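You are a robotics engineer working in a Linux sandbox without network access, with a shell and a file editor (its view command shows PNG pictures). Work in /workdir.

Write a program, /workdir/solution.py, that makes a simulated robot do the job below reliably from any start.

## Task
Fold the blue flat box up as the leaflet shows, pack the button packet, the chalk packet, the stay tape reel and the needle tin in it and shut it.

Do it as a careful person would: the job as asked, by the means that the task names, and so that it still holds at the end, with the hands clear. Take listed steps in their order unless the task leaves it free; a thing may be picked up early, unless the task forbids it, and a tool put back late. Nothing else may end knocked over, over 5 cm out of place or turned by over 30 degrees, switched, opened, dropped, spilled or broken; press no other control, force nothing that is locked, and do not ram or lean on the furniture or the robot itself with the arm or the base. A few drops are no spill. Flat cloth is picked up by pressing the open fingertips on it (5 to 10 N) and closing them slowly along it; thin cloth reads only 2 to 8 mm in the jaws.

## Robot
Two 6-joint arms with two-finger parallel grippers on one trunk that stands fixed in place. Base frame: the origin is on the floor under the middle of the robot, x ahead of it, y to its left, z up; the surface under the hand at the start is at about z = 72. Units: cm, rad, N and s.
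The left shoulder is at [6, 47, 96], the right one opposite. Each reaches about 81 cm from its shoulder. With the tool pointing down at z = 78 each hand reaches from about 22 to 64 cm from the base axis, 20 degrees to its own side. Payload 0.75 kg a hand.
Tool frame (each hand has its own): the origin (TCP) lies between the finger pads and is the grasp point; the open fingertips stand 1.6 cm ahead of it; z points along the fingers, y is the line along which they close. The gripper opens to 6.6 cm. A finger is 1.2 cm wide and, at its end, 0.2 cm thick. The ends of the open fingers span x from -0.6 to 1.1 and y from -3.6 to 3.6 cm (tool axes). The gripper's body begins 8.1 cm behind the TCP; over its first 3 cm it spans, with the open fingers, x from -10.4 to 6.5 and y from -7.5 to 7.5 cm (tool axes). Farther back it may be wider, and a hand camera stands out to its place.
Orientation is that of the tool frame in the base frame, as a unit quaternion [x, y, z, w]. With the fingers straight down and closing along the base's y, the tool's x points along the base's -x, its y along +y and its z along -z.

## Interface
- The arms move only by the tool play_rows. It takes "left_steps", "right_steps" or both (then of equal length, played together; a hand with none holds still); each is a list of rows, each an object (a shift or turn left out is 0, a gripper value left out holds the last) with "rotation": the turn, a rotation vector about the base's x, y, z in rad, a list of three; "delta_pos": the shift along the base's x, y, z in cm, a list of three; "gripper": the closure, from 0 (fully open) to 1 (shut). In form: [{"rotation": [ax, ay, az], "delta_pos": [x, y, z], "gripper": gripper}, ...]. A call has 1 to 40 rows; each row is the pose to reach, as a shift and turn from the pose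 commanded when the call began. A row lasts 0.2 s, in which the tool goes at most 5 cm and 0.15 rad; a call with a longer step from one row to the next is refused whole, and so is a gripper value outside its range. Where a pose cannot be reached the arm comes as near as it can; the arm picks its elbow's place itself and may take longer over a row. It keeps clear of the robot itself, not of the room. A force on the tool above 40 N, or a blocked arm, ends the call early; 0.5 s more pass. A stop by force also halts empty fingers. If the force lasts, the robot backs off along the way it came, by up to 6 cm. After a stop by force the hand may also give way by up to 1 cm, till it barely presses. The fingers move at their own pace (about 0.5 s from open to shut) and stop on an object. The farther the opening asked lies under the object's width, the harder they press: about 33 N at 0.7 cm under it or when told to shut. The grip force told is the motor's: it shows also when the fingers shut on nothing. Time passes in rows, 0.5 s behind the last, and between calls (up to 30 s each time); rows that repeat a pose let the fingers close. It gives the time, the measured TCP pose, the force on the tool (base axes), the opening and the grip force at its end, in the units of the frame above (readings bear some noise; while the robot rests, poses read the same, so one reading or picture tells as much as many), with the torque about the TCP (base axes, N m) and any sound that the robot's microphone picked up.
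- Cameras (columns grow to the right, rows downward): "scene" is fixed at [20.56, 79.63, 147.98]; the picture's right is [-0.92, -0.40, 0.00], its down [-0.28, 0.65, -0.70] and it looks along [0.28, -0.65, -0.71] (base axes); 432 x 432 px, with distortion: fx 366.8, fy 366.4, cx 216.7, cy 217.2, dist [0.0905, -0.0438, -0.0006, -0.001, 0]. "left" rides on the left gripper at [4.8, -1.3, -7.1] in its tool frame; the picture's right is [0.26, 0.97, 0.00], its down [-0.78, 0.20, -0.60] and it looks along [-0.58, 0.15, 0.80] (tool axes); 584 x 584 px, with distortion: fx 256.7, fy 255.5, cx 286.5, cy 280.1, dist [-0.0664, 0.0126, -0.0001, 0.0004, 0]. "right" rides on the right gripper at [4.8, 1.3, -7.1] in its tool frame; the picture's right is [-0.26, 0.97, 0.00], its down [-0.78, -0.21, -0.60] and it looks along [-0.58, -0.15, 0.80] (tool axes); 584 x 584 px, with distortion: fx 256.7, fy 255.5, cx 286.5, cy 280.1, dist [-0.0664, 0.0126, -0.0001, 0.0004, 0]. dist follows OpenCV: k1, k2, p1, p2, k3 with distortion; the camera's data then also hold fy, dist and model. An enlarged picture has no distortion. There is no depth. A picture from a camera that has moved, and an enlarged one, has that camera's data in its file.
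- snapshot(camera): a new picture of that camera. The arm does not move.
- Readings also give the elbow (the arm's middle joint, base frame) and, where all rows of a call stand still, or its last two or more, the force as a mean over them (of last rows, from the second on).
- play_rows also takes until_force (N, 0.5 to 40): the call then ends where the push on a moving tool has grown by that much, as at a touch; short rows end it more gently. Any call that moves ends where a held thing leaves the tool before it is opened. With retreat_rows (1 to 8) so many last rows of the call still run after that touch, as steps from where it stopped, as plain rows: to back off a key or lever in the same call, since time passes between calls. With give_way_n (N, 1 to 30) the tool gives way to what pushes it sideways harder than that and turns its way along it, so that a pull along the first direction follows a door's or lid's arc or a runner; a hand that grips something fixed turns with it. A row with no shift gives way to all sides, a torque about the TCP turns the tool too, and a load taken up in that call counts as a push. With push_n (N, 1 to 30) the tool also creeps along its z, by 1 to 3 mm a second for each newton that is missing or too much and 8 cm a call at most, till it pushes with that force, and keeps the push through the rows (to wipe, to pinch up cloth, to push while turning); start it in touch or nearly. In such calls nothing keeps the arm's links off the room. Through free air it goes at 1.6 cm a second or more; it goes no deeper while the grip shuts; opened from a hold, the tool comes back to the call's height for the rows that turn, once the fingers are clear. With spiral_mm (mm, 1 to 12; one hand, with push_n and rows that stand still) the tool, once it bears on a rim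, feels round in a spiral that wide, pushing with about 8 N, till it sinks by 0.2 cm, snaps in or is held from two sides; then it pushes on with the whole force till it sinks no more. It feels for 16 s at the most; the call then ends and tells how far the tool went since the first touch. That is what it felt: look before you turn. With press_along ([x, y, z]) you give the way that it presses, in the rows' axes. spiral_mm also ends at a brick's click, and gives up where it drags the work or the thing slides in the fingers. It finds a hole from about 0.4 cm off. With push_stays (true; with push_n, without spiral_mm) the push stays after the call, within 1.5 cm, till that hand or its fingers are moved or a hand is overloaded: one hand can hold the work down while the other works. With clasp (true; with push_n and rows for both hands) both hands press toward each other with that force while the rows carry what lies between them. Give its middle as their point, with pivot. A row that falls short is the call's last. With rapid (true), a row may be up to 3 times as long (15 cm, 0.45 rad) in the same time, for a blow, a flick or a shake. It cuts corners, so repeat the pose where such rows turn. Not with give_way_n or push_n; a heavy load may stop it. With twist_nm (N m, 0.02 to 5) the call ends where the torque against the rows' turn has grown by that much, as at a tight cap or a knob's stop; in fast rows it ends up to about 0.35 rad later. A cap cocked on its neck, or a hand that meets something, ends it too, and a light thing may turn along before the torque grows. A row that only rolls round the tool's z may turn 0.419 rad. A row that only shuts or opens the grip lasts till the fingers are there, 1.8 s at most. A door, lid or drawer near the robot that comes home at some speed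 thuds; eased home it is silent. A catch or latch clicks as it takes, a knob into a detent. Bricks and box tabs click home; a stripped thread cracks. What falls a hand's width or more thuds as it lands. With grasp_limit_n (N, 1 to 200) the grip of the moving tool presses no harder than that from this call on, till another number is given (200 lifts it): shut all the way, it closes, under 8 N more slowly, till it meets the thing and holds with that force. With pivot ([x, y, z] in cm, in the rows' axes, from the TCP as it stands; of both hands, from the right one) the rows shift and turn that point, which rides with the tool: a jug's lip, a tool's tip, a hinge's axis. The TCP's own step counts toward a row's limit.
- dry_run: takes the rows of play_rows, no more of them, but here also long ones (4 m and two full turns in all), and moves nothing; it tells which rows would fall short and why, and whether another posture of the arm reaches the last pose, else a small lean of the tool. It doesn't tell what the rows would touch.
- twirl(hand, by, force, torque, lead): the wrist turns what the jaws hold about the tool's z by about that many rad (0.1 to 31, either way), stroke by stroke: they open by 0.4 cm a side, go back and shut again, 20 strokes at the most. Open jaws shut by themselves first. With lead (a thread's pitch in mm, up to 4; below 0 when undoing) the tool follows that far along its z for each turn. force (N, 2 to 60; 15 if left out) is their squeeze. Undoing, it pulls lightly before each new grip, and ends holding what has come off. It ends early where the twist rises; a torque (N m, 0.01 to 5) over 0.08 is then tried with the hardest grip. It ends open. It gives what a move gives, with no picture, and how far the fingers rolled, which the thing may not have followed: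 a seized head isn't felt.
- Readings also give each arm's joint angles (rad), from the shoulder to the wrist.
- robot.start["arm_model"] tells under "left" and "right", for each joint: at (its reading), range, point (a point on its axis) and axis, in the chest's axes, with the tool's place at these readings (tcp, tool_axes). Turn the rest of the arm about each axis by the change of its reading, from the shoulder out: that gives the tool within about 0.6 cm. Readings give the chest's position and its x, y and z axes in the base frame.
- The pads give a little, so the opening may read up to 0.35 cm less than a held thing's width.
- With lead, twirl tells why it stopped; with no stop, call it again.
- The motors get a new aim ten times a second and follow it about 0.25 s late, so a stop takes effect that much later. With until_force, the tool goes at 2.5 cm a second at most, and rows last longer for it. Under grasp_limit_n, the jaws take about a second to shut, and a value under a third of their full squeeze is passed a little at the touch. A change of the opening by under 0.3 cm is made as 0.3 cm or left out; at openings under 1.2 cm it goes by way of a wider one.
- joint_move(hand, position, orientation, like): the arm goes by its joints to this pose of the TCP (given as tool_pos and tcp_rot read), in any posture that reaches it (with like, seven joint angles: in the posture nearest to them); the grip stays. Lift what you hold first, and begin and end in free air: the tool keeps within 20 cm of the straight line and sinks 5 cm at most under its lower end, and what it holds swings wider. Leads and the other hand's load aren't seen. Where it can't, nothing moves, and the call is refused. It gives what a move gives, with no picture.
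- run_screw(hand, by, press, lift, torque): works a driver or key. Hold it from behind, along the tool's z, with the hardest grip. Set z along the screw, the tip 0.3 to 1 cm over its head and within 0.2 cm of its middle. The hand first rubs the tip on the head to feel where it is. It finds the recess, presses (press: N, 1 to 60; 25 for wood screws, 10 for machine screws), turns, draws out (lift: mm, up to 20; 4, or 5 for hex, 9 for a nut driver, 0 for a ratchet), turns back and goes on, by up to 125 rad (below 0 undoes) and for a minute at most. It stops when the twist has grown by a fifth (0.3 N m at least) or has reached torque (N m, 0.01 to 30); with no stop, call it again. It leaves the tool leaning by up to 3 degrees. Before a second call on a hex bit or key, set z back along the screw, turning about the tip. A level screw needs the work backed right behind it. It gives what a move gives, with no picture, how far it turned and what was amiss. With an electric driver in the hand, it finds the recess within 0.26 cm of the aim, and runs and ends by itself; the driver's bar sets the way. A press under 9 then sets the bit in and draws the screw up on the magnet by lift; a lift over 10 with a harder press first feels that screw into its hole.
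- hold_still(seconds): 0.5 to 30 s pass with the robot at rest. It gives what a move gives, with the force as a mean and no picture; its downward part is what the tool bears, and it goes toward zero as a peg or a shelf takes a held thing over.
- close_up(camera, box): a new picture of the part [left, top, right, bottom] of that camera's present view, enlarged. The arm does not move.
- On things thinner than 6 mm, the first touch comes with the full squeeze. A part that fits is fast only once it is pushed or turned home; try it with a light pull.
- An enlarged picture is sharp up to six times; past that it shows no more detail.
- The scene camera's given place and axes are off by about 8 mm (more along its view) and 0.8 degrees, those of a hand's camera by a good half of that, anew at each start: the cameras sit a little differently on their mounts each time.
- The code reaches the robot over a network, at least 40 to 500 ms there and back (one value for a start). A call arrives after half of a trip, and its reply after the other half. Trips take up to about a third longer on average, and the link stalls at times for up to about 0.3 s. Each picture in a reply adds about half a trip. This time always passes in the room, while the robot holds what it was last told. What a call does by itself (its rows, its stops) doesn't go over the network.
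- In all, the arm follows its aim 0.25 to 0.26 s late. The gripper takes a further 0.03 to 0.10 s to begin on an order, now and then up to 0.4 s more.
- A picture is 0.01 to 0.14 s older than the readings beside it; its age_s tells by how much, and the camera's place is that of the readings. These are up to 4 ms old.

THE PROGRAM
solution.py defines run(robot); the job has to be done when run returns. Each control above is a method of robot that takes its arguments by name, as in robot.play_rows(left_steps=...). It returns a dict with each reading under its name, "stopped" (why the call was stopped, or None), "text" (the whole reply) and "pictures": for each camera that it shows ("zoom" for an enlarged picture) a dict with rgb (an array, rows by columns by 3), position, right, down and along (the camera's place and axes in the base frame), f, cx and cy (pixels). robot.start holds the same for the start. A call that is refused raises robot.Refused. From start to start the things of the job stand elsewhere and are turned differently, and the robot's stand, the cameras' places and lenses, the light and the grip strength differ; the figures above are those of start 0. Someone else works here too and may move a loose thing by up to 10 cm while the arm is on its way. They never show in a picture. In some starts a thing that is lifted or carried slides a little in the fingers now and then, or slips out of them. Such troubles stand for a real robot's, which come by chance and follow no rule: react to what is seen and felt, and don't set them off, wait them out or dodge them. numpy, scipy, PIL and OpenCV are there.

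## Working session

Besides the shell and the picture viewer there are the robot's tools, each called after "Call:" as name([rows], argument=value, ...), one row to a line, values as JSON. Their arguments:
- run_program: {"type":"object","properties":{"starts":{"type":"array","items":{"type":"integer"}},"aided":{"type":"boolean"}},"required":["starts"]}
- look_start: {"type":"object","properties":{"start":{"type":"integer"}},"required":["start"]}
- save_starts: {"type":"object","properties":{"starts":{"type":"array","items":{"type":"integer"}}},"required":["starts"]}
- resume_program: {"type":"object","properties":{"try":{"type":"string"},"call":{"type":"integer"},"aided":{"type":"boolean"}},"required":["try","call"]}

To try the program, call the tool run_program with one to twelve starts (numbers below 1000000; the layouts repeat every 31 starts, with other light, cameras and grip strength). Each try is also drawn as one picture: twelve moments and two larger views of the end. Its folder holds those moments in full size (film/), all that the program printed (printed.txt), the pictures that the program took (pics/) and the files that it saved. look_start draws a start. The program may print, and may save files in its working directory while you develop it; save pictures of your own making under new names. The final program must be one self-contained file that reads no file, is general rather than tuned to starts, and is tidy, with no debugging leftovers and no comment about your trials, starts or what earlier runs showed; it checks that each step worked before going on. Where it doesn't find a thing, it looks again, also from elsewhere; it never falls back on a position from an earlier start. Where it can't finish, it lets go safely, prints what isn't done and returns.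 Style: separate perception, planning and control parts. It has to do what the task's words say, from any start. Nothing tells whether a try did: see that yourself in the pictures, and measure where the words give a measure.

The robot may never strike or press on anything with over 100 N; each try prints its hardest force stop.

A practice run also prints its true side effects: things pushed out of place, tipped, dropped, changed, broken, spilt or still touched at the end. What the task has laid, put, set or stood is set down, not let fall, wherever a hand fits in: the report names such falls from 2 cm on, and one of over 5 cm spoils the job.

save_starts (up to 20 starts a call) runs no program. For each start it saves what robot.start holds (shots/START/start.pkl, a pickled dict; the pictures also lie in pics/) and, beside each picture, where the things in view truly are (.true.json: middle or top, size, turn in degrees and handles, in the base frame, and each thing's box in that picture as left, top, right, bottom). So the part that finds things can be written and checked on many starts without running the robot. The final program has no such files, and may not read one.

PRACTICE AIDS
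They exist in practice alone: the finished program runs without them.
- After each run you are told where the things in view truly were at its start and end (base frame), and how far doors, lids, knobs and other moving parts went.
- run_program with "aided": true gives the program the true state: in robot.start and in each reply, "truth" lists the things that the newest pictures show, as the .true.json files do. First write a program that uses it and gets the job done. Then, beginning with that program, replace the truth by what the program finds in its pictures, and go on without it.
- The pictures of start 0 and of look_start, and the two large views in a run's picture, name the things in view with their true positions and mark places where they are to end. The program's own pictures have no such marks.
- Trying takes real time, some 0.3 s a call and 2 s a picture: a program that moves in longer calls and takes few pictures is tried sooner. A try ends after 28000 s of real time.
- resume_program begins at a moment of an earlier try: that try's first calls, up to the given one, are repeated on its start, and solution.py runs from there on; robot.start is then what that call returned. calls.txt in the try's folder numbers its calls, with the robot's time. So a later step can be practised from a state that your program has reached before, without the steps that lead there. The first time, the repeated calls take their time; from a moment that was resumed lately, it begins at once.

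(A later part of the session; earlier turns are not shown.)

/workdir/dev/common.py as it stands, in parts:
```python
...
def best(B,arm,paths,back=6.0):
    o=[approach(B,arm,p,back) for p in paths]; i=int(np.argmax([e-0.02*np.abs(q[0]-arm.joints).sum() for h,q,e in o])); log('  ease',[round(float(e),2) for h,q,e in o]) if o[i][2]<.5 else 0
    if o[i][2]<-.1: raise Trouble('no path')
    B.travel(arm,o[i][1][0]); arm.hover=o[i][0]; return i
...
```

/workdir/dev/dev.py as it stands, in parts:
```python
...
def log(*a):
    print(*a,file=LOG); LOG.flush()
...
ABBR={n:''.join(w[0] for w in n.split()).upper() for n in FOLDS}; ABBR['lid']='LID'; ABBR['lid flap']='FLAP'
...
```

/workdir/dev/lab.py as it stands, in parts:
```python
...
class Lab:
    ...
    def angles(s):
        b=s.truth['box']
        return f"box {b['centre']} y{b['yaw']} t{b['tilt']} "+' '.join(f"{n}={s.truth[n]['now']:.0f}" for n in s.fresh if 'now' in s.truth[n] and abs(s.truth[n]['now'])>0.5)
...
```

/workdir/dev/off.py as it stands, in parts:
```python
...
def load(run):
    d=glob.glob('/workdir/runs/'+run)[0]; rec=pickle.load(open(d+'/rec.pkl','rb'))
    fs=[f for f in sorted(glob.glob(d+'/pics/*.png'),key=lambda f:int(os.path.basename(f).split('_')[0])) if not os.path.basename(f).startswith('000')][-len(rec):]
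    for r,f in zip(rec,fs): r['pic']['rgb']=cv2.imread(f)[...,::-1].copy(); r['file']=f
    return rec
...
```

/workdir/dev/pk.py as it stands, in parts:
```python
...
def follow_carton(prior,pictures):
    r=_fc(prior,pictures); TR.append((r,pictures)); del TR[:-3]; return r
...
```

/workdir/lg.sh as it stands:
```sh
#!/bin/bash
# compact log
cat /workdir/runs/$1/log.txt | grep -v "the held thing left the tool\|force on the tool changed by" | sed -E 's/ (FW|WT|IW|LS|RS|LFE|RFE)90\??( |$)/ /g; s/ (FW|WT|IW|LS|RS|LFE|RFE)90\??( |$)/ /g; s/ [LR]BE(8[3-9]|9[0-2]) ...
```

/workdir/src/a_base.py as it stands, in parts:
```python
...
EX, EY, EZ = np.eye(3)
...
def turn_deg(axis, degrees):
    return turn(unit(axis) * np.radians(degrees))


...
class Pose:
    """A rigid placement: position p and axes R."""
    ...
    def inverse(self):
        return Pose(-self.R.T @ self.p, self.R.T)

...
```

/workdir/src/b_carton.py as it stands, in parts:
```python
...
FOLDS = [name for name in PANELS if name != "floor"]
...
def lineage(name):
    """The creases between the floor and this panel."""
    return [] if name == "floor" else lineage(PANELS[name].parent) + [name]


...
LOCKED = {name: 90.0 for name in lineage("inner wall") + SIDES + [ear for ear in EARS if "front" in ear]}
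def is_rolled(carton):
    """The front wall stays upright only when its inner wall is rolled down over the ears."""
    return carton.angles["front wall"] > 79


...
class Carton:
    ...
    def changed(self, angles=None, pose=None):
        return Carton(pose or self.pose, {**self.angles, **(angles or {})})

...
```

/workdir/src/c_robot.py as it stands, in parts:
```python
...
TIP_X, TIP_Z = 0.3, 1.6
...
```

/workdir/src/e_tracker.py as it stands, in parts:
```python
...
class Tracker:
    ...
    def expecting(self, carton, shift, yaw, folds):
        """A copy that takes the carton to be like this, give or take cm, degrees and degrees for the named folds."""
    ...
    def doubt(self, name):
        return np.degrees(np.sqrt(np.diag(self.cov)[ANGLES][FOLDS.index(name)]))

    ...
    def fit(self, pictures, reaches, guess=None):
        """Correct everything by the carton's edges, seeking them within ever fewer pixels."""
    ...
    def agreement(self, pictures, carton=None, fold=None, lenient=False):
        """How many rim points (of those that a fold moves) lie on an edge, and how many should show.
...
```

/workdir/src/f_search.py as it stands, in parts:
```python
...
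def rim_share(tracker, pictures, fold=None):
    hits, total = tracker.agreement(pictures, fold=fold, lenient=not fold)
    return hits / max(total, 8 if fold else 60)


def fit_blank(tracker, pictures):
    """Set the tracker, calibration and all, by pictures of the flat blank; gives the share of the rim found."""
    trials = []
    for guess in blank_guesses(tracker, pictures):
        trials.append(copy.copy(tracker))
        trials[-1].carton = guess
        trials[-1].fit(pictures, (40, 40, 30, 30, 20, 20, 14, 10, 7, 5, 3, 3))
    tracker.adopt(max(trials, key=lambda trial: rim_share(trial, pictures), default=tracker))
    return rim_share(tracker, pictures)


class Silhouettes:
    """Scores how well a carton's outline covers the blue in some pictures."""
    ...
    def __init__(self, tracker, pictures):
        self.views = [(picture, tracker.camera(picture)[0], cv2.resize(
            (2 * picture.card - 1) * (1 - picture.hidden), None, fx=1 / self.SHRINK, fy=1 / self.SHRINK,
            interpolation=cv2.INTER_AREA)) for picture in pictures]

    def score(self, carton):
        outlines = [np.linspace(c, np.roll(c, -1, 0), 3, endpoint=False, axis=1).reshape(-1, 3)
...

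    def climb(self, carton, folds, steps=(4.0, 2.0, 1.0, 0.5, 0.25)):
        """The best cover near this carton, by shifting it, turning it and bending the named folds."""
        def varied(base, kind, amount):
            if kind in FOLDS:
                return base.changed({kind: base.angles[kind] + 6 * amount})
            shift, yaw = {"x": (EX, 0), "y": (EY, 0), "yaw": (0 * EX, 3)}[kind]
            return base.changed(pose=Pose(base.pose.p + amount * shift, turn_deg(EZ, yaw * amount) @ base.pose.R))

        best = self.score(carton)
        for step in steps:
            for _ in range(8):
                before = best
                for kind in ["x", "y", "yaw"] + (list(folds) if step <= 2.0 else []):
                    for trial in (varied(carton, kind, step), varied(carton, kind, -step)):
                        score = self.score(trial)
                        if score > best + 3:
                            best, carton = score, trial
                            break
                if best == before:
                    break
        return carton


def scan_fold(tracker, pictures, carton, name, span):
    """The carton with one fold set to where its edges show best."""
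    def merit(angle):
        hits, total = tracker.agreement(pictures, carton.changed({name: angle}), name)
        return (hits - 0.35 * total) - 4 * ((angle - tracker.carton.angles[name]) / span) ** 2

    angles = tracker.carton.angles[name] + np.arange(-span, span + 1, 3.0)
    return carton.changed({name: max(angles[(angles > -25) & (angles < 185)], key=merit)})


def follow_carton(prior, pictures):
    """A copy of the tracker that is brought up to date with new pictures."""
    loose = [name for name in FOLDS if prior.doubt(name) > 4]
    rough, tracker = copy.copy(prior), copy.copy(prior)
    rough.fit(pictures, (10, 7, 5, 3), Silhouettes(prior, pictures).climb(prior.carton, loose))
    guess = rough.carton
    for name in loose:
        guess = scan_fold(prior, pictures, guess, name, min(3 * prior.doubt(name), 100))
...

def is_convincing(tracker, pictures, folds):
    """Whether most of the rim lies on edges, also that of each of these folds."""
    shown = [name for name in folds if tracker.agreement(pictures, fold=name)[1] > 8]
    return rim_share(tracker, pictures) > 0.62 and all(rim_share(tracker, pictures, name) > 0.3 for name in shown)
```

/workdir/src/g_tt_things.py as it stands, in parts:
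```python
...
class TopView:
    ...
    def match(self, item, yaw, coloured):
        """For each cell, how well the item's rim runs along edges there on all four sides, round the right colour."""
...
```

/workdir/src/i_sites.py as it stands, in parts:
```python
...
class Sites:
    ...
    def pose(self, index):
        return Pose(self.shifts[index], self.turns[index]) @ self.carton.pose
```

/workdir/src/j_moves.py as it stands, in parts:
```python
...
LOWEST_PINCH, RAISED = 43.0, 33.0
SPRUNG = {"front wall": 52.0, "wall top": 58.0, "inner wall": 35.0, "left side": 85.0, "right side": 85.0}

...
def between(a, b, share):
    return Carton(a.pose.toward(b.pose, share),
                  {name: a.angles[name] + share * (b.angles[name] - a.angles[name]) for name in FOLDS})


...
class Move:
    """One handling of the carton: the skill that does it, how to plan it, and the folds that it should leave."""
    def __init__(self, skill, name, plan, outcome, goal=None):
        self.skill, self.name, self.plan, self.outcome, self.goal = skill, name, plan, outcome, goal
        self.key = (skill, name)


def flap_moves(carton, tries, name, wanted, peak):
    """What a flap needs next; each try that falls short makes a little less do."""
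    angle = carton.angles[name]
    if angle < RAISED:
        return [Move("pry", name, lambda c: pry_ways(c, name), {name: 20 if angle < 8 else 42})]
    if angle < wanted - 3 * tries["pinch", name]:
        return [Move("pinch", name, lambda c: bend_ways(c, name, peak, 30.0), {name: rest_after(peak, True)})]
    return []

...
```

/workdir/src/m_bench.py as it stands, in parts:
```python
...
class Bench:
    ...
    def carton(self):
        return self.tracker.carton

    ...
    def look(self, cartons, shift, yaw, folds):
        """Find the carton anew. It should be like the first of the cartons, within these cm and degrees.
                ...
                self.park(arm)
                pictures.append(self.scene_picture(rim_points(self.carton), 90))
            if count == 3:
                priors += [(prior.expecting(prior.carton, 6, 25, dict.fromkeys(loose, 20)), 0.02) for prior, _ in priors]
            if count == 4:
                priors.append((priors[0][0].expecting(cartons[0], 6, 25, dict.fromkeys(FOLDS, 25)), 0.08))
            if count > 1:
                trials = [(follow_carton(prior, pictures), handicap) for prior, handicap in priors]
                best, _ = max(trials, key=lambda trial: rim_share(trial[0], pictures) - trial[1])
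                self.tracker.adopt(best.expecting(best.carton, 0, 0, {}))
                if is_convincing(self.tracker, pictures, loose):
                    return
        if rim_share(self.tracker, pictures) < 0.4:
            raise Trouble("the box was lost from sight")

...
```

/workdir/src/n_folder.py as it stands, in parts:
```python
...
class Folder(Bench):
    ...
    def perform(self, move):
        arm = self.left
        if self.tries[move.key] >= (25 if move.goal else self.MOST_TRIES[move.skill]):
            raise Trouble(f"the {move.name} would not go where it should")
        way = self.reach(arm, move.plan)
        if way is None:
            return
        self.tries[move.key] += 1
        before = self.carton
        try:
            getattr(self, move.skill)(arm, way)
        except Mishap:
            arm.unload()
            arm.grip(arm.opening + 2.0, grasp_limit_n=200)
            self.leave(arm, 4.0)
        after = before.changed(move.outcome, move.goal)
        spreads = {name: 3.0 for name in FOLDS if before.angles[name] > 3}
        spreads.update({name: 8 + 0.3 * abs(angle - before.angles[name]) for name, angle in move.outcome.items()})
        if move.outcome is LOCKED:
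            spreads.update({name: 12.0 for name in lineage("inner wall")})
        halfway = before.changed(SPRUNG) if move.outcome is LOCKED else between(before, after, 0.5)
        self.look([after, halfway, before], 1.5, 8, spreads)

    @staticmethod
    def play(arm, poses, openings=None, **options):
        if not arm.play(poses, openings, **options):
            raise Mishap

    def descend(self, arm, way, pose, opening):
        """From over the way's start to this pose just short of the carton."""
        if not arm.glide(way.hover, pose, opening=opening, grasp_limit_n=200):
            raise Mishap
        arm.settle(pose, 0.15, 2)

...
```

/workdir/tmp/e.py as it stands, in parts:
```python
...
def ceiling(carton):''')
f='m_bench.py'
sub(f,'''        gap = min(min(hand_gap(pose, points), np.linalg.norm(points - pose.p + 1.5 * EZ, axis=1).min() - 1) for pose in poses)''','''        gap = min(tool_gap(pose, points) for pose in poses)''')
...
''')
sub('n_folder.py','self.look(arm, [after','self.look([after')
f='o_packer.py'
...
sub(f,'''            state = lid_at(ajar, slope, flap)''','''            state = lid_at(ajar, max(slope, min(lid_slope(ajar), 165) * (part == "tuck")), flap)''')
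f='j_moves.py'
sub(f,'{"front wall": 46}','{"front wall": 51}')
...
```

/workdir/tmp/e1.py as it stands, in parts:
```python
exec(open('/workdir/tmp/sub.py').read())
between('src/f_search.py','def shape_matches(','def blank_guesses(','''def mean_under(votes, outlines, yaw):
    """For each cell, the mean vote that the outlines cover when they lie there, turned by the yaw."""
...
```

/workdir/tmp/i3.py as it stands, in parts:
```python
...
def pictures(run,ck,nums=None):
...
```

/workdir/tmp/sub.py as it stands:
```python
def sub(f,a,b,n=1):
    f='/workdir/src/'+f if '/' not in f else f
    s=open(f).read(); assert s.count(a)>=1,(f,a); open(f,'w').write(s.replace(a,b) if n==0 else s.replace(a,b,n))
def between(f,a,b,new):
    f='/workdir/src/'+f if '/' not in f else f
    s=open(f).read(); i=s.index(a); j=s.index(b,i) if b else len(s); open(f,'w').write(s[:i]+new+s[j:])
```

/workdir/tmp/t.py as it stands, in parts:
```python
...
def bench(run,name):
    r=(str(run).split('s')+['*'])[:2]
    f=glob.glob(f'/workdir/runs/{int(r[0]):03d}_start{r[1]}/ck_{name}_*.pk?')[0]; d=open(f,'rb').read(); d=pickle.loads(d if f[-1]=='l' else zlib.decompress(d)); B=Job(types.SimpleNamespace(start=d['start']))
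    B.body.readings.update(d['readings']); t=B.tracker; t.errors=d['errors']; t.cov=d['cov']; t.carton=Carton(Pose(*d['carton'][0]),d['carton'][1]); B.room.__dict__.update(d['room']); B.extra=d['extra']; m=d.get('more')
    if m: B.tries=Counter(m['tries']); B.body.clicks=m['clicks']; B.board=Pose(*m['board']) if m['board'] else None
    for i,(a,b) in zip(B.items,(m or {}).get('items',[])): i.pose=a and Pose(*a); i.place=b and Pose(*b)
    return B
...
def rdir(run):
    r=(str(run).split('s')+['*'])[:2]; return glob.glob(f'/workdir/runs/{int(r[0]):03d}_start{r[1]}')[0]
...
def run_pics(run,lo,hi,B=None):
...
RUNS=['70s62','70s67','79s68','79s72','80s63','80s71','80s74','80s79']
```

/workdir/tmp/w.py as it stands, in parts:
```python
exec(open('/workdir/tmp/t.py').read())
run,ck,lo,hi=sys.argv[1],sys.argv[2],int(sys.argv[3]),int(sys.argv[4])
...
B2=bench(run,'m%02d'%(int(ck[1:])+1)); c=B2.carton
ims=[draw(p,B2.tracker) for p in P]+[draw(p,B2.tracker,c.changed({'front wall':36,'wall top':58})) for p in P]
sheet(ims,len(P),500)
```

View /workdir/tmp/s.png

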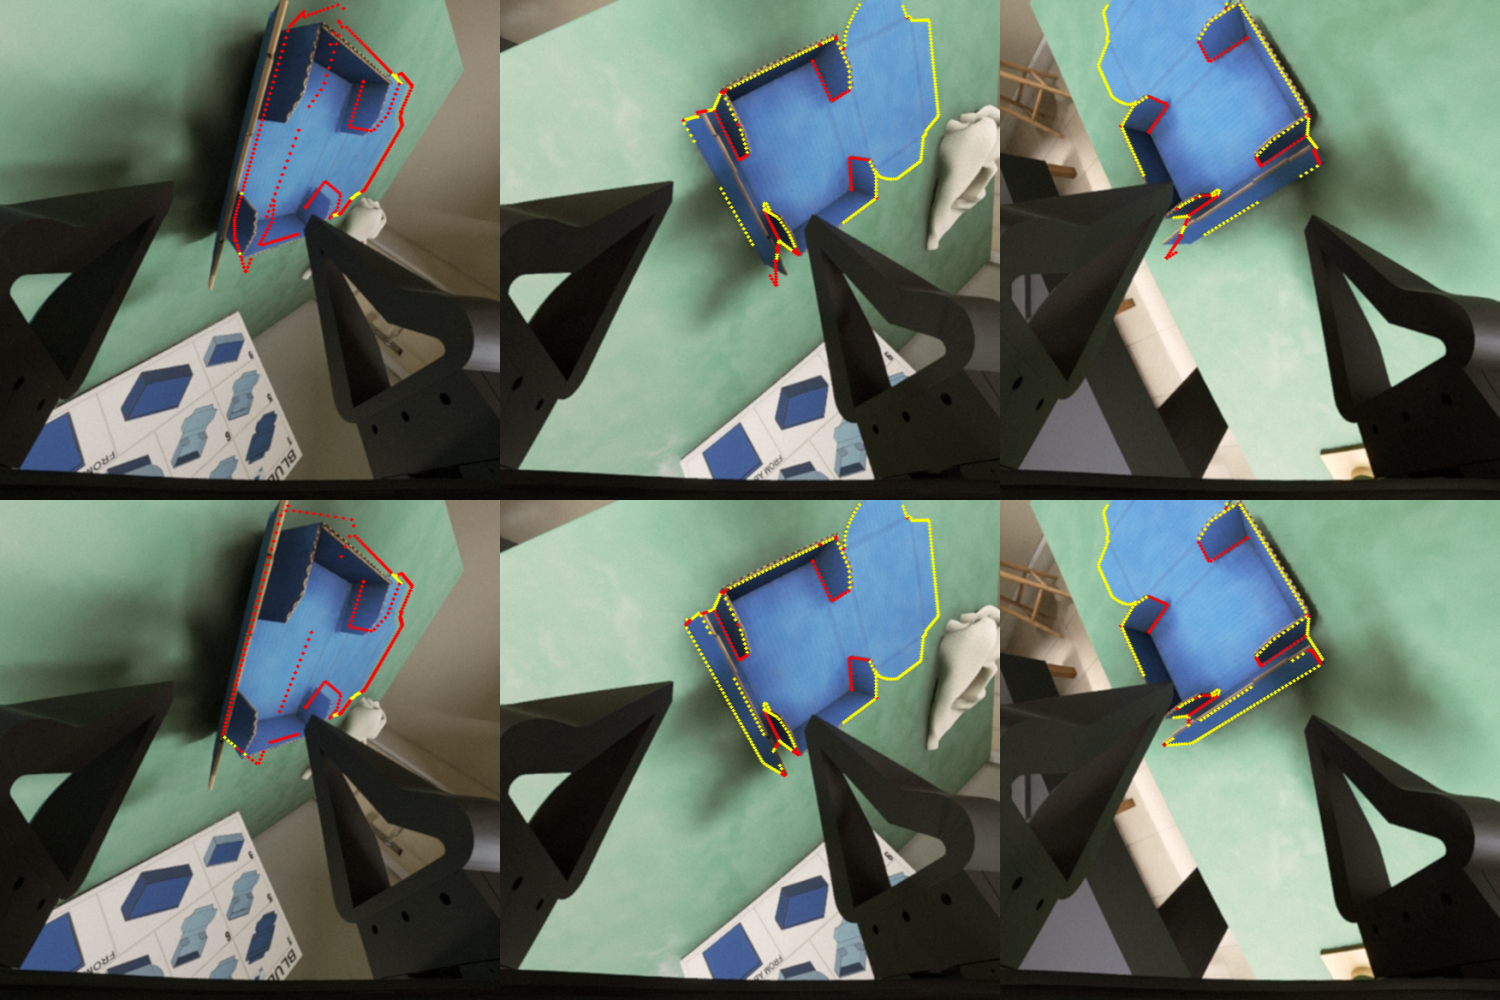

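```bash
cd /workdir; cat > tmp/w2.py <<'E'
exec(open('/workdir/tmp/t.py').read())
run,ck,lo,hi=sys.argv[1],sys.argv[2],int(sys.argv[3]),int(sys.argv[4])
B=bench(run,ck); P=run_pics(run,lo,hi,B)[-2:]; before=B.carton; out={"front wall": 44, "wall top": 55}
after=before.changed(out); spreads = {name: 3.0 for name in FOLDS if before.angles[name] > 3}
spreads.update({name: 8 + 0.3 * abs(angle - before.angles[name]) for name, angle in out.items()})
f=lambda c:(c.pose.p[:2],[round(c.angles[n]) for n in lineage('inner wall')])
for c in (after,between(before,after,.5),before,before.changed({'front wall':36,'wall top':58})):
    pr=B.tracker.expecting(c,1.5,8,spreads); loose=[n for n in FOLDS if pr.doubt(n)>4]; S=Silhouettes(pr,P); cl=S.climb(pr.carton,loose); r=copy.copy(pr); r.fit(P,(10,7,5,3),cl)
    t=follow_carton(pr,P); print(f(c),'climb',f(cl),'rough',f(r.carton),'end',f(t.carton),t.agreement(P),t.agreement(P,lenient=True),round(rim_share(t,P),3),round(S.score(t.carton)))
E
python3 tmp/w2.py 80s71 m15 351 372; ./lg.sh 079_start72 200 | grep -E "^m1[6-9]|^m2[0-1]"; sed -n 80,140p dev/dev.py; cat dev/pk.py
```

```text
(array([45.13, 43.51]), [44, 55, 0]) climb (array([44.38, 45.76]), [44, 30, 0]) rough (array([44.28, 45.79]), [36, 72, 0]) end (array([44.23, 45.79]), [64, 122, 0]) (np.int64(471), np.int64(678)) (np.int64(471), np.int64(560)) 0.841 8736
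(array([45.13, 43.51]), [48, 28, 0]) climb (array([44.13, 45.51]), [48, 25, 0]) rough (array([44.27, 45.81]), [44, 26, 0]) end (array([44.25, 45.81]), [52, 12, 0]) (np.int64(449), np.int64(678)) (np.int64(449), np.int64(525)) 0.855 9320
(array([45.13, 43.51]), [51, 0, 0]) climb (array([44.38, 46.26]), [59, -4, 0]) rough (array([44.25, 45.81]), [57, 3, 0]) end (array([44.25, 45.81]), [56, 3, 0]) (np.int64(448), np.int64(677)) (np.int64(448), np.int64(531)) 0.844 9315
(array([45.13, 43.51]), [36, 58, 0]) climb (array([44.13, 45.51]), [42, 49, 0]) rough (array([44.27, 45.8 ]), [36, 58, 0]) end (array([44.27, 45.8 ]), [36, 58, 0]) (np.int64(535), np.int64(733)) (np.int64(535), np.int64(585)) 0.915 9492
m16 #362 pinch LS e(0,0.65) v2:0.93 (34.1,47.9,-177)[-0.4,0.2,-0] LS85 LFE82 RS85 RFE85 
m17 #381 pinch FW e(1,0.56) v2:0.88 (33.9,48.0,-177)[-0.3,0.2,0] FW52 LS82 LFE85 RS83 RFE88 RBE86/84
m18 #407 pinch WT e(1,0.89) v2:0.83 (33.7,46.2,-176)[-0.3,0.2,0] FW53/41 WT18/59 LS83 LFE85 RS83 RFE88 
m19 #428 pinch WT e(1,0.92) MISHAP:take/pinch v2:0.80 (33.8,44.3,-176)[-0.3,0.2,-0] FW53/44 WT20/59 LS83 LFE85 LBE85/82 RS83 RFE88 
m20 #443 pinch WT e(1,0.89) MISHAP:take/pinch v2:0.87 (33.9,42.6,-176)[-0.4,0.1,-0] FW46 WT58 LS83 LFE85 RS83 RFE89 
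m21 #459 roll IW e(1,0.84) v2:0.93 (33.7,42.5,-174)[-0.4,0.2,0] WT90/80 IW90/99 
    d=dict(errors=t.errors,cov=t.cov,carton=(pose(t.carton.pose),t.carton.angles),truth=TRUTH,fresh=FRESH,room=B.room.__dict__,extra=extra,more=dict(count=B.count,tries=dict(B.tries),clicks=B.body.clicks,board=pose(B.board) if B.board else None,items=[(i.pose and pose(i.pose),i.place and pose(i.place)) for i in getattr(B,'items',[])]),readings={k:v for k,v in B.body.readings.items() if k.startswith(('left_','right_'))},start=B.start)
    open(f'ck_{name}_{n+OFFSET[0]}.pkz','wb').write(zlib.compress(pickle.dumps(d)))
    if not quiet: log('checkpoint',name,n+OFFSET[0])
OFFSET=[0]
class Shim:
    def __init__(s,robot,start): s.__dict__.update(_r=robot,start=start)
    def __getattr__(s,k): return getattr(s._r,k)
def begin(robot,cls=None):
    cls=cls or Folder
    if not globals().get('CK'):
        B=cls(robot); B.start={k:v for k,v in robot.start.items() if k!='truth'}
        B.start['pictures']={k:{**v,'rgb':np.zeros_like(v['rgb'])} for k,v in B.start['pictures'].items()}
        for t in robot.start.get('truth',[]): TRUTH[short(t['name'])]=t; FRESH.append(short(t['name']))
        return B
    d=pickle.loads(zlib.decompress(base64.b64decode(CK))); B=cls(Shim(robot,d['start'])); B.start=d['start']; B.body.readings.update(d['readings'])
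    t=B.tracker; t.errors=d['errors']; t.cov=d['cov']; t.carton=Carton(Pose(*d['carton'][0]),d['carton'][1]); TRUTH.update(d['truth']); FRESH[:]=d['fresh']; B.room.__dict__.update(d['room']); B.extra=d['extra']
    m=d.get('more')
    if m: B.count=m['count']; B.tries=Counter(m['tries']); B.body.clicks=m['clicks']; B.board=Pose(*m['board']) if m['board'] else None
    for i,(a,b) in zip(getattr(B,'items',[]),(m or {}).get('items',[])): i.pose=a and Pose(*a); i.place=b and Pose(*b)
    OFFSET[0]=CKN-(robot._n-1)
    return B
def run(robot):
    t0=time.time(); B=begin(robot,globals().get('Job'))
    try: experiment(B)
    except Halt: log('halt')
    except Trouble as t: log('TROUBLE',t)
    except Exception: log(traceback.format_exc())
    pickle.dump(CALLS,open('calls.pkl','wb'))
    log(f"end #{robot._n-1} clock {B.body.readings['clock']} real {time.time()-t0:.0f}")
ITEMS=('button packet','needle tin','chalk packet','stay tape reel')
def item_truth(n):
    t=TRUTH.get(n); return f"T({t['centre'][0]},{t['centre'][1]},{t['centre'][2]} y{t['yaw']:.0f} t{t['tilt']}){'' if n in FRESH else '?'}" if t else ''
_find=TopView.find; SC=[0]
def find(V,item):
    r=_find(V,item); SC[0]=r[1]; return r
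TopView.find=find
_spot=Packer.spot; SAVED=[None]
def spot(B,item,picture,middle,radius):
    r=_spot(B,item,picture,middle,radius); t=TRUTH.get(item.name)
    log(f"  #{B.body.robot._n-1+OFFSET[0]} spot {item.name[:6]} {picture.camera[0]} r{radius:.0f} {SC[0]:.2f}",(f"at {item.pose.p.round(1)} err {(item.pose.p+[0,0,.85]-t['centre']).round(1) if t else ''} {'' if item.is_round or not t else round(wrap_deg(2*(item.pose.yaw-t['yaw']))/2)} {'IN %s'%item.place.p.round(1) if item.place else ''}" if r else 'NO '+item_truth(item.name)))
    if SAVED[0] is not picture and (PICS or not r or SC[0]<.75): SAVED[0]=picture; save(picture.rgb,'spot_'+item.name[:4])
    return r
Packer.spot=spot; PICS=False
_transfer=Packer.transfer
def transfer(B,item,arm,way):
    checkpoint(B,f't{B.count:02d}',quiet=True); B.count+=1; NOTE[:]=[]
    log(f"t{B.count-1:02d} #{B.body.robot._n-1+OFFSET[0]} {item.name} {arm.hand} lean {np.degrees(np.arccos(-way.poses[0].R[2,2])):.0f} e{way.merit(arm.linkage,B.room)[1][0]:.2f} to {B.carton.pose.inverse()(way.foot.p).round(1)}")
    try: _transfer(B,item,arm,way)
    finally: log('   ',' '.join(NOTE),item_truth(item.name),diffs(B))
Packer.transfer=transfer
_cal=Packer.calibrate
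def calibrate(B,arm):
    _cal(B,arm); log(f"#{B.body.robot._n-1+OFFSET[0]} calibrated",np.degrees(B.tracker.offsets(arm.hand)).round(1),B.tracker.errors[BLOCK[arm.hand]][6:9].round(2),'sd',np.degrees(np.sqrt(np.diag(B.tracker.cov)[BLOCK[arm.hand]][:6])).round(2),diffs(B))
Packer.calibrate=calibrate
def nr(B): return f"#{B.body.robot._n-1+OFFSET[0]}"
def lid_truth(): return ' '.join(f"{ABBR[n]}={TRUTH[n]['now']:.0f}{'' if n in FRESH else '?'}" for n in ('back wall','lid','lid flap','left lid wing','right lid wing') if n in TRUTH and 'now' in TRUTH[n])
def lid_est(B): return ' '.join(f"{ABBR[n]}{B.carton.angles[n]:.0f}" for n in ('back wall','lid','lid flap'))
_see=Job.see_lid; _close=Job.close_lid; _press_lid=Job.press_lid; _let=Bench.let_go; _trace=Job.trace; _fc=follow_carton; TR=[]
def follow_carton(prior,pictures):
    r=_fc(prior,pictures); TR.append((r,pictures)); del TR[:-3]; return r
def see_lid(B,cartons,pictures):
    try: _see(B,cartons,pictures)
    finally: seen(B,cartons)
def seen(B,cartons):
    log('  ',nr(B),'see',[f"{lid_slope(t.carton):.0f}:{rim_share(t,p):.2f}+{rim_share(t,p,'lid'):.2f}" for t,p in TR[-len(cartons):]],lid_est(B),'|',lid_truth())
    for p in TR[-1][1][-2:]: save(draw(p,B.tracker.camera(p)[0],B.carton),'see')
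def trace(B,keys,step):
    for k in keys:
        _trace(B,[k],step); NOTE.append(f"{TRUTH['lid']['now']+TRUTH['back wall']['now']:.0f}/{TRUTH['lid flap']['now']:.0f}{'' if 'lid flap' in FRESH else '?'}" if 'lid' in TRUTH else '')
def close_lid(B):
    checkpoint(B,f'c{B.count:02d}',quiet=True); B.count+=1; NOTE[:]=[]; log(f'c{B.count-1:02d}',nr(B),'close',B.front.hand)
    try: _close(B)
    finally:
        log('   ',' '.join(NOTE)); log('   ',f'v{LAST[0]}:{LAST[1]:.2f}',lid_est(B),'|',lid_truth(),diffs(B)[:32])
        for p in TR[-1][1][-2:]: save(draw(p,B.tracker.camera(p)[0],B.carton),'shut')
def press_lid(B):
    _press_lid(B); log(nr(B),'press lid',lid_est(B),'|',lid_truth())
def let_go(B):
    log(nr(B),'LET GO',sys.exc_info()[1]); _let(B)
Job.see_lid=see_lid; Job.close_lid=close_lid; Job.press_lid=press_lid; Bench.let_go=let_go; Job.trace=trace
def whole(B):
    if not globals().get('CK'): B.survey(); log(diffs(B))
    if not any(i.pose for i in B.items): B.persist(B.fold); checkpoint(B,'folded')
    if not all(i.place for i in B.items): B.persist(B.pack); checkpoint(B,'packed')
    B.persist(B.shut); log('undone',B.undone())
```

```bash
cd /workdir; cat > tmp/mkset.py <<'E'
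exec(open('/workdir/tmp/t.py').read())
import re
AB={''.join(w[0] for w in n.split()).upper():n for n in FOLDS}; AB.update(LID='lid',FLAP='lid flap')
out=[]
for run in sys.argv[1:] or RUNS:
    ref=0; rows=[]
    for l in open(rdir(run)+'/log.txt'):
        if 'REFUSED' in l: ref+=1
        m=re.match(r'(m\d+) #(\d+) (\w+) (\S*).* v(\d):',l)
        if m: rows.append((*m.groups(),ref,l))
    for a,b in zip(rows,rows[1:]):
        ck,n,skill,name,v,ref,l=a
        if int(b[0][1:])!=int(ck[1:])+1 or 'MOVED' in l or 'e(' not in l or int(b[1])-int(n)>70: continue
        try: d=pickle.loads(zlib.decompress(open(glob.glob(rdir(run)+f'/ck_{b[0]}_*')[0],'rb').read()))
        except Exception as e: print(run,ck,e); continue
        T={k:d['truth'][k]['now'] for k in FOLDS if k in d['fresh'] and 'now' in d['truth'][k]}
        out.append(dict(run=run,ck=ck,hi=int(b[1])-ref,skill=skill,name=AB.get(name,name),v=int(v),T=T,pose=d['carton'][0],was=d['carton'][1]))
pickle.dump(out,open('/workdir/tmp/looks.pkl','wb')); print(len(out),Counter((o['skill'],o['name'][:1]=='>') for o in out))
E
python3 tmp/mkset.py
cat > tmp/lk.py <<'E'
exec(open('/workdir/tmp/t.py').read())
import functools
calls=functools.cache(calls)
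L=pickle.load(open('/workdir/tmp/looks.pkl','rb')); pat=sys.argv[1].split(','); ABBR={n:''.join(w[0] for w in n.split()).upper() for n in FOLDS}; ABBR['lid']='LID'; ABBR['lid flap']='FLAP'
if len(sys.argv)>2: exec(open(sys.argv[2]).read())
bad=n=0; t0=time.time()
for o in L:
    if not any(p in o['skill']+' '+o['name'] for p in pat): continue
    B=bench(o['run'],o['ck']); P=run_pics(o['run'],o['hi']-16,o['hi'],B)[-o['v']:][:2]; before=B.carton; nm=o['name']; goal=None
    if nm[0]=='>': out={}; goal=Pose(*o['pose'])
    elif o['skill']=='pry': out={nm:20 if before.angles[nm]<8 else 42}
    elif o['skill'] in('roll','press','squeeze'): out=LOCKED
    else: out={'front wall':{'front wall':51},'wall top':{"front wall": 42, "wall top": 58},'back wall':{'back wall':40},'lid flap':{'lid flap':64}}.get(nm,{nm:88 if 'ear' in nm else 84})
    cartons,spreads=Move(o['skill'],nm,None,out,goal).prospects(before)
    pri=[B.tracker.expecting(c,1.5,8,spreads) for c in cartons]
    tr=[follow_carton(p,P) for p in pri]; best=max(tr,key=lambda t:fit_merit(t,P)); loose=[k for k in FOLDS if pri[0].doubt(k)>4]
    e={ABBR[k]:(round(best.carton.angles[k]),round(v)) for k,v in o['T'].items() if abs(best.carton.angles[k]-v)>4 and not(is_rolled(best.carton) and k in LOCKED and o['T'].get('front wall',90)>75)}
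    conv=is_convincing(best,P,loose); n+=1; bad+=bool(e)
    if e or not conv: print(o['run'],o['ck'],o['skill'],nm,e,'' if conv else 'UNSURE',[(round(fit_merit(t,P),3),[round(t.carton.angles[k]) for k in loose[:3]]) for t in tr],flush=True)
print(n,'bad',bad,'time %.1f'%((time.time()-t0)/n))
E
cat > tmp/e2.py <<'E'
exec(open('/workdir/tmp/sub.py').read())
sub('j_moves.py','''        self.key = (skill, name)
''','''        self.key = (skill, name)

    def prospects(self, before):
        """How the carton may be after the move, the likeliest first, and by how many degrees each fold may differ."""
        after = before.changed(self.outcome, self.goal)
        spreads = {name: 3.0 for name in FOLDS if before.angles[name] > 3}
        spreads.update({name: 8 + 0.3 * abs(angle - before.angles[name]) for name, angle in self.outcome.items()})
        if self.outcome is not LOCKED:
            return [after, between(before, after, 0.5), before], spreads
        return [after, before.changed(SPRUNG), before], {**spreads, **dict.fromkeys(lineage("inner wall"), 12.0)}
''')
between('n_folder.py','''        after = before.changed(move.outcome, move.goal)''','''
    @staticmethod
    def play''','''        cartons, spreads = move.prospects(before)
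        self.look(cartons, 1.5, 8, spreads)
''')
sub('f_search.py','''def fit_blank(''','''def fit_merit(tracker, pictures):
    return rim_share(tracker, pictures)


def fit_blank(''')
E
python3 tmp/e2.py; python3 tmp/lk.py "wall top,front wall,roll"
```

```text
245 Counter({('pry', False): 96, ('pinch', False): 94, ('pinch', True): 25, ('roll', False): 18, ('press', False): 6, ('drag', True): 6})
70s67 m18 roll inner wall {'WT': (53, 59), 'IW': (17, 11)}  [(np.float64(0.573), []), (np.float64(0.921), []), (np.float64(0.916), [])]
70s67 m19 roll inner wall {'WT': (54, 59), 'IW': (16, 11), 'RFE': (77, 89)}  [(np.float64(0.543), []), (np.float64(0.929), []), (np.float64(0.913), [])]
70s67 m22 roll inner wall {'WT': (46, 59), 'IW': (28, 12)}  [(np.float64(0.777), []), (np.float64(0.9), []), (np.float64(0.89), [])]
70s67 m23 roll inner wall {'WT': (49, 59), 'IW': (23, 13)}  [(np.float64(0.83), []), (np.float64(0.935), []), (np.float64(0.935), [])]
80s71 m17 roll inner wall {'WT': (68, 59), 'IW': (11, 24)}  [(np.float64(0.869), []), (np.float64(0.807), []), (np.float64(0.871), [])]
80s71 m18 roll inner wall {'LFE': (83, 87), 'RFE': (83, 87)}  [(np.float64(0.463), []), (np.float64(0.707), []), (np.float64(0.647), [])]
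80s71 m19 roll inner wall {'IW': (13, 17)}  [(np.float64(0.508), []), (np.float64(0.786), []), (np.float64(0.872), [])]
80s71 m21 roll inner wall {'WT': (47, 58), 'IW': (28, 17)}  [(np.float64(0.398), []), (np.float64(0.911), []), (np.float64(0.901), [])]
80s71 m22 roll inner wall {'WT': (45, 58), 'IW': (31, 17)}  [(np.float64(0.407), []), (np.float64(0.881), []), (np.float64(0.885), [])]
80s71 m23 roll inner wall {'WT': (44, 58), 'IW': (32, 17)}  [(np.float64(0.471), []), (np.float64(0.521), []), (np.float64(0.858), [])]
43 bad 10 time 1.9
```

```bash
cd /workdir; cat > tmp/e3.py <<'E'
exec(open('/workdir/tmp/sub.py').read())
between('f_search.py','''    def climb(self''','''def is_convincing''','''    def climb(self, carton, folds, steps=(4.0, 2.0, 1.0, 0.5, 0.25)):
        """The best cover near this carton, by shifting it, turning it and bending the named folds."""
        def varied(base, kind, amount):
            if isinstance(kind, dict):
                return base.changed({name: base.angles[name] + 6 * amount * sense for name, sense in kind.items()})
            shift, yaw = kind
            return base.changed(pose=Pose(base.pose.p + amount * shift, turn_deg(EZ, yaw * amount) @ base.pose.R))

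        bends = [{name: 1} for name in folds] + [{name: 1, parent: -1} for name in folds for parent in folds
                                                 if parent in lineage(name)[:-1]]
        best = self.score(carton)
        for step in steps:
            for _ in range(8):
                before = best
                for kind in [(EX, 0), (EY, 0), (0 * EX, 3)] + (bends if step <= 2.0 else []):
                    for trial in (varied(carton, kind, step), varied(carton, kind, -step)):
                        score = self.score(trial)
                        if score > best + 3:
                            best, carton = score, trial
                            break
                if best == before:
                    break
        return carton


def scan_fold(tracker, pictures, silhouettes, carton, name, span):
    """The carton with one fold set to where its edges and its outline show best."""
    def merit(angle):
        trial = carton.changed({name: angle})
        hits, total = tracker.agreement(pictures, trial, name)
        return hits - 0.35 * total + 0.1 * silhouettes.score(trial) - 4 * ((angle - tracker.carton.angles[name]) / span) ** 2

    angles = tracker.carton.angles[name] + np.arange(-span, span + 1, 3.0)
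    return carton.changed({name: max(angles[(angles > -25) & (angles < 185)], key=merit)})


def follow_carton(prior, pictures):
    """A copy of the tracker that is brought up to date with new pictures."""
    loose = [name for name in FOLDS if prior.doubt(name) > 4]
    silhouettes, rough, tracker = Silhouettes(prior, pictures), copy.copy(prior), copy.copy(prior)
    rough.fit(pictures, (10, 7, 5, 3), silhouettes.climb(prior.carton, loose))
    guess = rough.carton
    for name in loose:
        guess = scan_fold(prior, pictures, silhouettes, guess, name, min(3 * prior.doubt(name), 100))
    tracker.fit(pictures, (6, 5, 4, 3, 3), guess)
    return tracker


''')
sub('f_search.py','''def fit_merit(tracker, pictures):
    return rim_share(tracker, pictures)


''','')
sub('f_search.py','''def is_convincing''','''def fit_merit(tracker, pictures):
    """How well the tracker's carton fits the pictures, by its edges and by the share of the blue that it covers."""
    silhouettes = Silhouettes(tracker, pictures)
    return rim_share(tracker, pictures) + silhouettes.score(tracker.carton) / silhouettes.blue


def is_convincing''')
sub('f_search.py','''            interpolation=cv2.INTER_AREA)) for picture in pictures]
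''','''            interpolation=cv2.INTER_AREA)) for picture in pictures]
        self.blue = 100 + sum(votes[votes > 0].sum() for _, _, votes in self.views)
''')
sub('m_bench.py','key=lambda trial: rim_share(trial[0], pictures) - trial[1]','key=lambda trial: fit_merit(trial[0], pictures) - trial[1]')
sub('j_moves.py','{"front wall": 44, "wall top": 55}','{"front wall": 42, "wall top": 58}')
E
python3 tmp/e3.py; sed -i "s/(round(fit_merit(t,P),3),/(round(float(fit_merit(t,P)),3),/; s/{\"front wall\": 42, \"wall top\": 58}/WT/; s/^bad=n=0/WT=globals().get('WT',{'front wall':42,'wall top':58}); bad=n=0/" tmp/lk.py
echo "WT={'front wall':48,'wall top':45}" > tmp/o1.py; (python3 tmp/lk.py "wall top" tmp/o1.py > tmp/l1.txt; python3 tmp/lk.py "front wall,roll,ear" >> tmp/l1.txt) & python3 tmp/lk.py "side,wing,flap,back wall,>" > tmp/l2.txt; wait; cat tmp/l1.txt tmp/l2.txt
```

```text
17 bad 0 time 3.1
70s67 m18 roll inner wall {'WT': (53, 59), 'IW': (17, 11)}  [(1.418, []), (1.844, []), (1.841, [])]
70s67 m19 roll inner wall {'WT': (54, 59), 'IW': (16, 11), 'RFE': (77, 89)}  [(1.392, []), (1.848, []), (1.834, [])]
70s67 m21 roll inner wall {'IW': (7, 11)}  [(1.685, []), (1.877, []), (1.893, [])]
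70s67 m22 roll inner wall {'WT': (46, 59), 'IW': (28, 12)}  [(1.674, []), (1.857, []), (1.845, [])]
70s67 m23 roll inner wall {'WT': (49, 59), 'IW': (23, 13)}  [(1.721, []), (1.881, []), (1.881, [])]
80s71 m17 roll inner wall {'WT': (68, 59), 'IW': (11, 24)}  [(1.715, []), (1.699, []), (1.77, [])]
80s71 m18 roll inner wall {'LFE': (83, 87), 'RFE': (83, 87)}  [(1.196, []), (1.547, []), (1.512, [])]
80s71 m19 roll inner wall {'IW': (13, 17)}  [(1.347, []), (1.748, []), (1.789, [])]
80s71 m22 roll inner wall {'WT': (45, 58), 'IW': (31, 17)}  [(1.228, []), (1.327, []), (1.812, [])]
80s71 m23 roll inner wall {'WT': (44, 58), 'IW': (32, 17)}  [(1.305, []), (1.435, []), (1.788, [])]
59 bad 10 time 3.4
70s67 m02 pinch >(42,38,-112) {'LS': (33, 27)}  [(1.918, []), (1.921, []), (1.922, [])]
79s68 m06 pinch right side {'RBE': (0, -5)}  [(1.899, [85]), (1.899, [85]), (1.899, [85])]
79s68 m09 pinch left side {'RBE': (0, -5)}  [(1.871, [84]), (1.872, [84]), (1.87, [84])]
79s68 m29 pinch back wall {'RBE': (84, 90)} UNSURE [(0.291, [40]), (0.291, [20]), (0.291, [0])]
79s72 m29 pry lid flap {'LBE': (78, 82)}  [(1.839, [16]), (1.839, [16]), (1.843, [16])]
80s63 m29 pinch back wall {} UNSURE [(0.0, [40, 65]), (0.0, [20, 65]), (-0.829, [0, 65])]
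169 bad 5 time 1.8
```

```bash
cd /workdir; for r in 070_start62 070_start67 079_start68 079_start72 080_start63 080_start74 080_start79; do echo $r $(grep -c REFUSED runs/$r/log.txt); ./lg.sh $r 170 | grep -E "roll|press |squeeze|pinch WT|pinch FW" | cut -c1-140; done; grep -c REFUSED runs/080_start71/log.txt
cat > tmp/c.py <<'E'
exec(open('/workdir/tmp/t.py').read())
run,ck,lo,hi=sys.argv[1],sys.argv[2],int(sys.argv[3]),int(sys.argv[4]); hand=(sys.argv[5:]+['left'])[0]
B=bench(run,ck); arm=B.arms[hand]; F=B.carton.pose if len(sys.argv)<7 else Pose()
for n,(c,a,r) in enumerate(calls(run),1):
    if lo<=n<=hi:
        B.body.readings.update(r); P=F.inverse()@arm.pose
        print(n,c[:5],len(a.get(hand+'_steps',[])),'tip',P([TIP_X,0,TIP_Z]),'el %.0f'%np.degrees(np.arcsin(-arm.pose.R[2,2])),'F',(F.R.T@arm.force).round(),'w',arm.opening,'g',round(B.body.readings[hand+'_grip_force']),(r.get('stopped') or '')[:50])
E
python3 tmp/c.py 80s71 m17 389 413
```

```text
070_start62 3
m12 #286 pinch FW e(1, 0.6) v2:0.89 (35.2,44.3,-175)[0.2,0.3,0] FW52 LS82 LFE88 RS79 RFE87 
m13 #311 pinch WT e(1, 0.92) v2:0.88 (35.2,43.6,-175)[0.2,0.3,-0] FW52/43 WT37/51 LS81 LFE88 LBE92/90 RS79 RFE88 
m14 #332 roll IW e(1, 0.8) v2:0.93 (35.5,43.6,-173)[0.2,0.3,0] WT90/78 IW90/101 LBE93/90 RBE90/87
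m15 #369 press WT e(1, 1.0) v2:0.96 (35.4,43.5,-174)[0.3,0.4,1] LS90 
070_start67 0
m16 #360 pinch FW e(1, 0.45) v2:0.92 (40.3,35.3,5)[0.4,0.4,0] FW52 LS85 LFE88 RS80 RFE87 
m17 #384 pinch WT e(0, 0.64) v2:0.89 (39.3,37.1,6)[0.3,0.5,1] FW43 WT57 LS86 LFE88 RS81 RFE88 
m18 #405 roll IW e(0, 0.87) MISHAP:roll/perform v2:0.92 (38.7,39.9,5)[0.4,0.4,1] FW53 WT53/59 IW17/11 LS86/84 RS84 RFE89 
m19 #431 roll IW e(0, 0.87) MISHAP:roll/perform v2:0.92 (37.6,42.8,5)[0.4,0.4,1] FW53 WT54/59 IW16/11 LS86/84 RS84 RFE89 
m20 #457 roll IW e(0, 0.87) MISHAP:roll/perform v2:0.93 (37.0,45.2,5)[0.3,0.3,0] FW53? WT60? IW11 LS85 RS85 
m21 #481 roll IW e(0, 0.87) MISHAP:roll/perform v2:0.94 (36.5,47.4,4)[0.3,0.4,1] FW51? WT60? IW12 LS85 RS85 RFE89? 
m22 #504 roll IW e(0, 0.87) MISHAP:play/roll v2:0.90 (36.4,49.4,4)[0.2,0.3,-0] FW52? WT46/59 IW28/12 LS85 LFE88 RS85 RFE88 
m23 #529 roll IW e(0, 0.84) MISHAP:roll/perform v2:0.94 (35.7,52.2,4)[0.2,0.3,1] FW53 WT49/59 IW23/13 LS85 RS85 
m24 #552 roll IW  v2:0.94 (35.7,52.2,4)[0.2,0.3,1] FW53 WT49/59 IW23/13 LS85 RS85 
m25 #563 roll IW  v2:0.90 (35.7,52.1,4)[0.2,0.4,1] FW52? WT61? IW12 LS86 RS85 RFE89 
m26 #575 roll IW  v2:0.90 (35.7,52.2,4)[0.2,0.3,1] FW51? WT61? IW14 LS86/84 RS85 
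m27 #586 roll IW  v2:0.91 (35.7,52.1,4)[0.2,0.4,1] FW51? WT59? IW15 LS86 RS85 
079_start68 0
m14 #329 pinch FW e(4,0.42) v2:0.89 (47.5,43.9,-62)[0.1,-0.0,-0] FW53 LS82 LFE88 RS86 RFE89 RBE88/86
m15 #354 pinch WT e(0,0.33) v2:0.88 (48.6,45.0,-62)[0.1,-0.0,-0] FW44 WT55 LS82 LFE89 RS87 
m17 #392 roll IW e(0,0.74) v2:0.88 (38.7,39.6,-14)[0.1,-0.1,0] WT90/78 IW90/100 
m18 #429 press WT e(0,1.0) v2:0.86 (38.7,39.6,-14)[0.1,-0.1,0] LS90 
079_start72 3
m17 #381 pinch FW e(1,0.56) v2:0.88 (33.9,48.0,-177)[-0.3,0.2,0] FW52 LS82 LFE85 RS83 RFE88 RBE86/84
m18 #407 pinch WT e(1,0.89) v2:0.83 (33.7,46.2,-176)[-0.3,0.2,0] FW53/41 WT18/59 LS83 LFE85 RS83 RFE88 
m19 #428 pinch WT e(1,0.92) MISHAP:take/pinch v2:0.80 (33.8,44.3,-176)[-0.3,0.2,-0] FW53/44 WT20/59 LS83 LFE85 LBE85/82 RS83 RFE88 
m20 #443 pinch WT e(1,0.89) MISHAP:take/pinch v2:0.87 (33.9,42.6,-176)[-0.4,0.1,-0] FW46 WT58 LS83 LFE85 RS83 RFE89 
m21 #459 roll IW e(1,0.84) v2:0.93 (33.7,42.5,-174)[-0.4,0.2,0] WT90/80 IW90/99 
m22 #497 press WT e(1,1.0) v2:0.95 (33.6,42.5,-174)[-0.3,0.2,0] LS90 
080_start63 4
m14 #327 pinch FW e(1,0.77) v2:0.92 (34.2,49.9,-158)[-0.0,-0.1,-0] FW53 LS85 LFE85 LBE92/89 RS80 RFE85 
m15 #353 pinch WT e(1,0.9) v2:0.88 (34.8,48.3,-158)[0.0,-0.1,-0] FW43 WT57 LS84 LFE87 LBE92/89 RS81 RFE87 
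m16 #373 roll IW e(1,0.76) v2:0.95 (34.6,48.3,-157)[0.0,0.0,-0] WT90/81 IW90/98 
m17 #413 press WT e(1,1.0) v2:0.88 (34.6,48.4,-157)[0.0,-0.2,-0] LS90 LBE93/89 
080_start74 3
m14 #321 pinch FW e(4,0.58) v2:0.92 (36.0,38.7,-27)[0.2,0.1,0] FW52 LS79 LFE85 RS84 RFE84 
m15 #346 pinch WT e(0,0.96) v2:0.84 (36.5,40.1,-28)[0.2,0.2,-0] FW41 WT57 LS80 LFE86 RS84 RFE85 
m16 #367 roll IW e(0,0.72) v2:0.93 (36.1,40.4,-29)[0.1,0.2,-0] WT90/80 IW90/99 
m17 #408 press WT e(0,1.0) v2:0.90 (36.1,40.5,-29)[0.1,0.1,-0] LS90 
080_start79 0
m17 #385 pinch FW e(4,0.67) v2:0.92 (38.4,42.0,-29)[0.3,-0.3,-0] FW54 LS81 LFE87 RS82 RFE89 
m18 #410 pinch WT e(0,0.96) v2:0.87 (39.0,43.7,-28)[0.3,-0.3,-1] FW42 WT56 LS81 LFE86 RS82 RFE88 
m19 #430 roll IW e(0,0.62) v2:0.93 (38.9,44.0,-28)[0.4,-0.1,-1] WT90/80 IW90/99 
m20 #466 press WT e(0,1.0) v2:0.89 (39.0,44.1,-28)[0.3,-0.3,0] LS90 
0
389 joint 0 tip [-0.41 -9.68 10.05] el 80 F [ 5. -1. -2.] w 6.58 g 0 
390 snaps 0 tip [-0.41 -9.68 10.05] el 80 F [ 5. -1. -2.] w 6.58 g 0 
391 play_ 4 tip [ 0.25 -9.74  9.81] el 80 F [1. 0. 3.] w 2.02 g 0 
392 play_ 2 tip [-0.03 -9.76  8.95] el 80 F [ 0. -1.  3.] w 2.02 g 0 
393 play_ 2 tip [-0.42 -9.85  8.74] el 80 F [-3.  1.  1.] w 2.02 g 0 
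394 play_ 4 tip [  0.18 -10.25   6.48] el 80 F [-1.  0.  2.] w 2.02 g 0 
395 play_ 4 tip [  0.14 -10.4    6.43] el 80 F [2. 1. 2.] w 0.18 g 33 
396 play_ 6 tip [-0.57 -7.53  6.58] el 45 F [-4. -1.  1.] w 0.18 g 33 
397 play_ 5 tip [ 0.05 -4.3   5.97] el 17 F [-4. -2.  3.] w 0.18 g 33 
398 play_ 2 tip [ 0.02 -4.29  5.81] el 17 F [-5. -2.  3.] w 0.18 g 33 
399 play_ 2 tip [ 0.07 -4.32  5.7 ] el 16 F [-6. -2.  7.] w 0.18 g 33 
400 play_ 2 tip [-0.19 -4.4   5.63] el 17 F [ 2. -0.  8.] w 0.19 g 33 
401 play_ 2 tip [-0.22 -4.56  5.5 ] el 16 F [-1. -1. 12.] w 0.19 g 33 
402 play_ 6 tip [-0.32 -4.27  4.15] el 21 F [ 2.  1. 10.] w 1.78 g 6 
403 play_ 6 tip [-0.09 -3.54  3.97] el 45 F [ 0.  1. 14.] w 2.83 g 5 
404 play_ 7 tip [ 0.11 -2.96  4.45] el 71 F [-2.  0. 16.] w 3.02 g 4 
405 play_ 7 tip [ 0.18 -2.86  5.07] el 85 F [-4. -3. 21.] w 2.94 g 1 
406 play_ 10 tip [ 0.16 -3.18  4.92] el 89 F [ 0.  3. 18.] w 0.0 g 24 
407 play_ 7 tip [ 0.08 -4.24  4.92] el 61 F [-2.  4. 15.] w 0.0 g 24 
408 play_ 9 tip [-0.01 -5.52  5.42] el 63 F [ 4.  3. 13.] w 2.75 g 0 
409 play_ 11 tip [-0.03 -7.1   5.54] el 74 F [ 5.  2. 11.] w 6.16 g 0 
410 play_ 6 tip [-0.02 -7.17  4.43] el 88 F [-2.  0. 21.] w 6.2 g 0 
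411 play_ 6 tip [ 0.01 -6.51  4.25] el 85 F [-3.  1.  7.] w 4.8 g 1 stopped in row 4 (left hand): the force on the too
412 play_ 2 tip [ 0.02 -6.48  4.3 ] el 85 F [ 2. -2.  2.] w 4.76 g 0 
413 play_ 1 tip [ 0.02 -6.47  4.31] el 85 F [ 0. -0. -1.] w 6.55 g 0 
```

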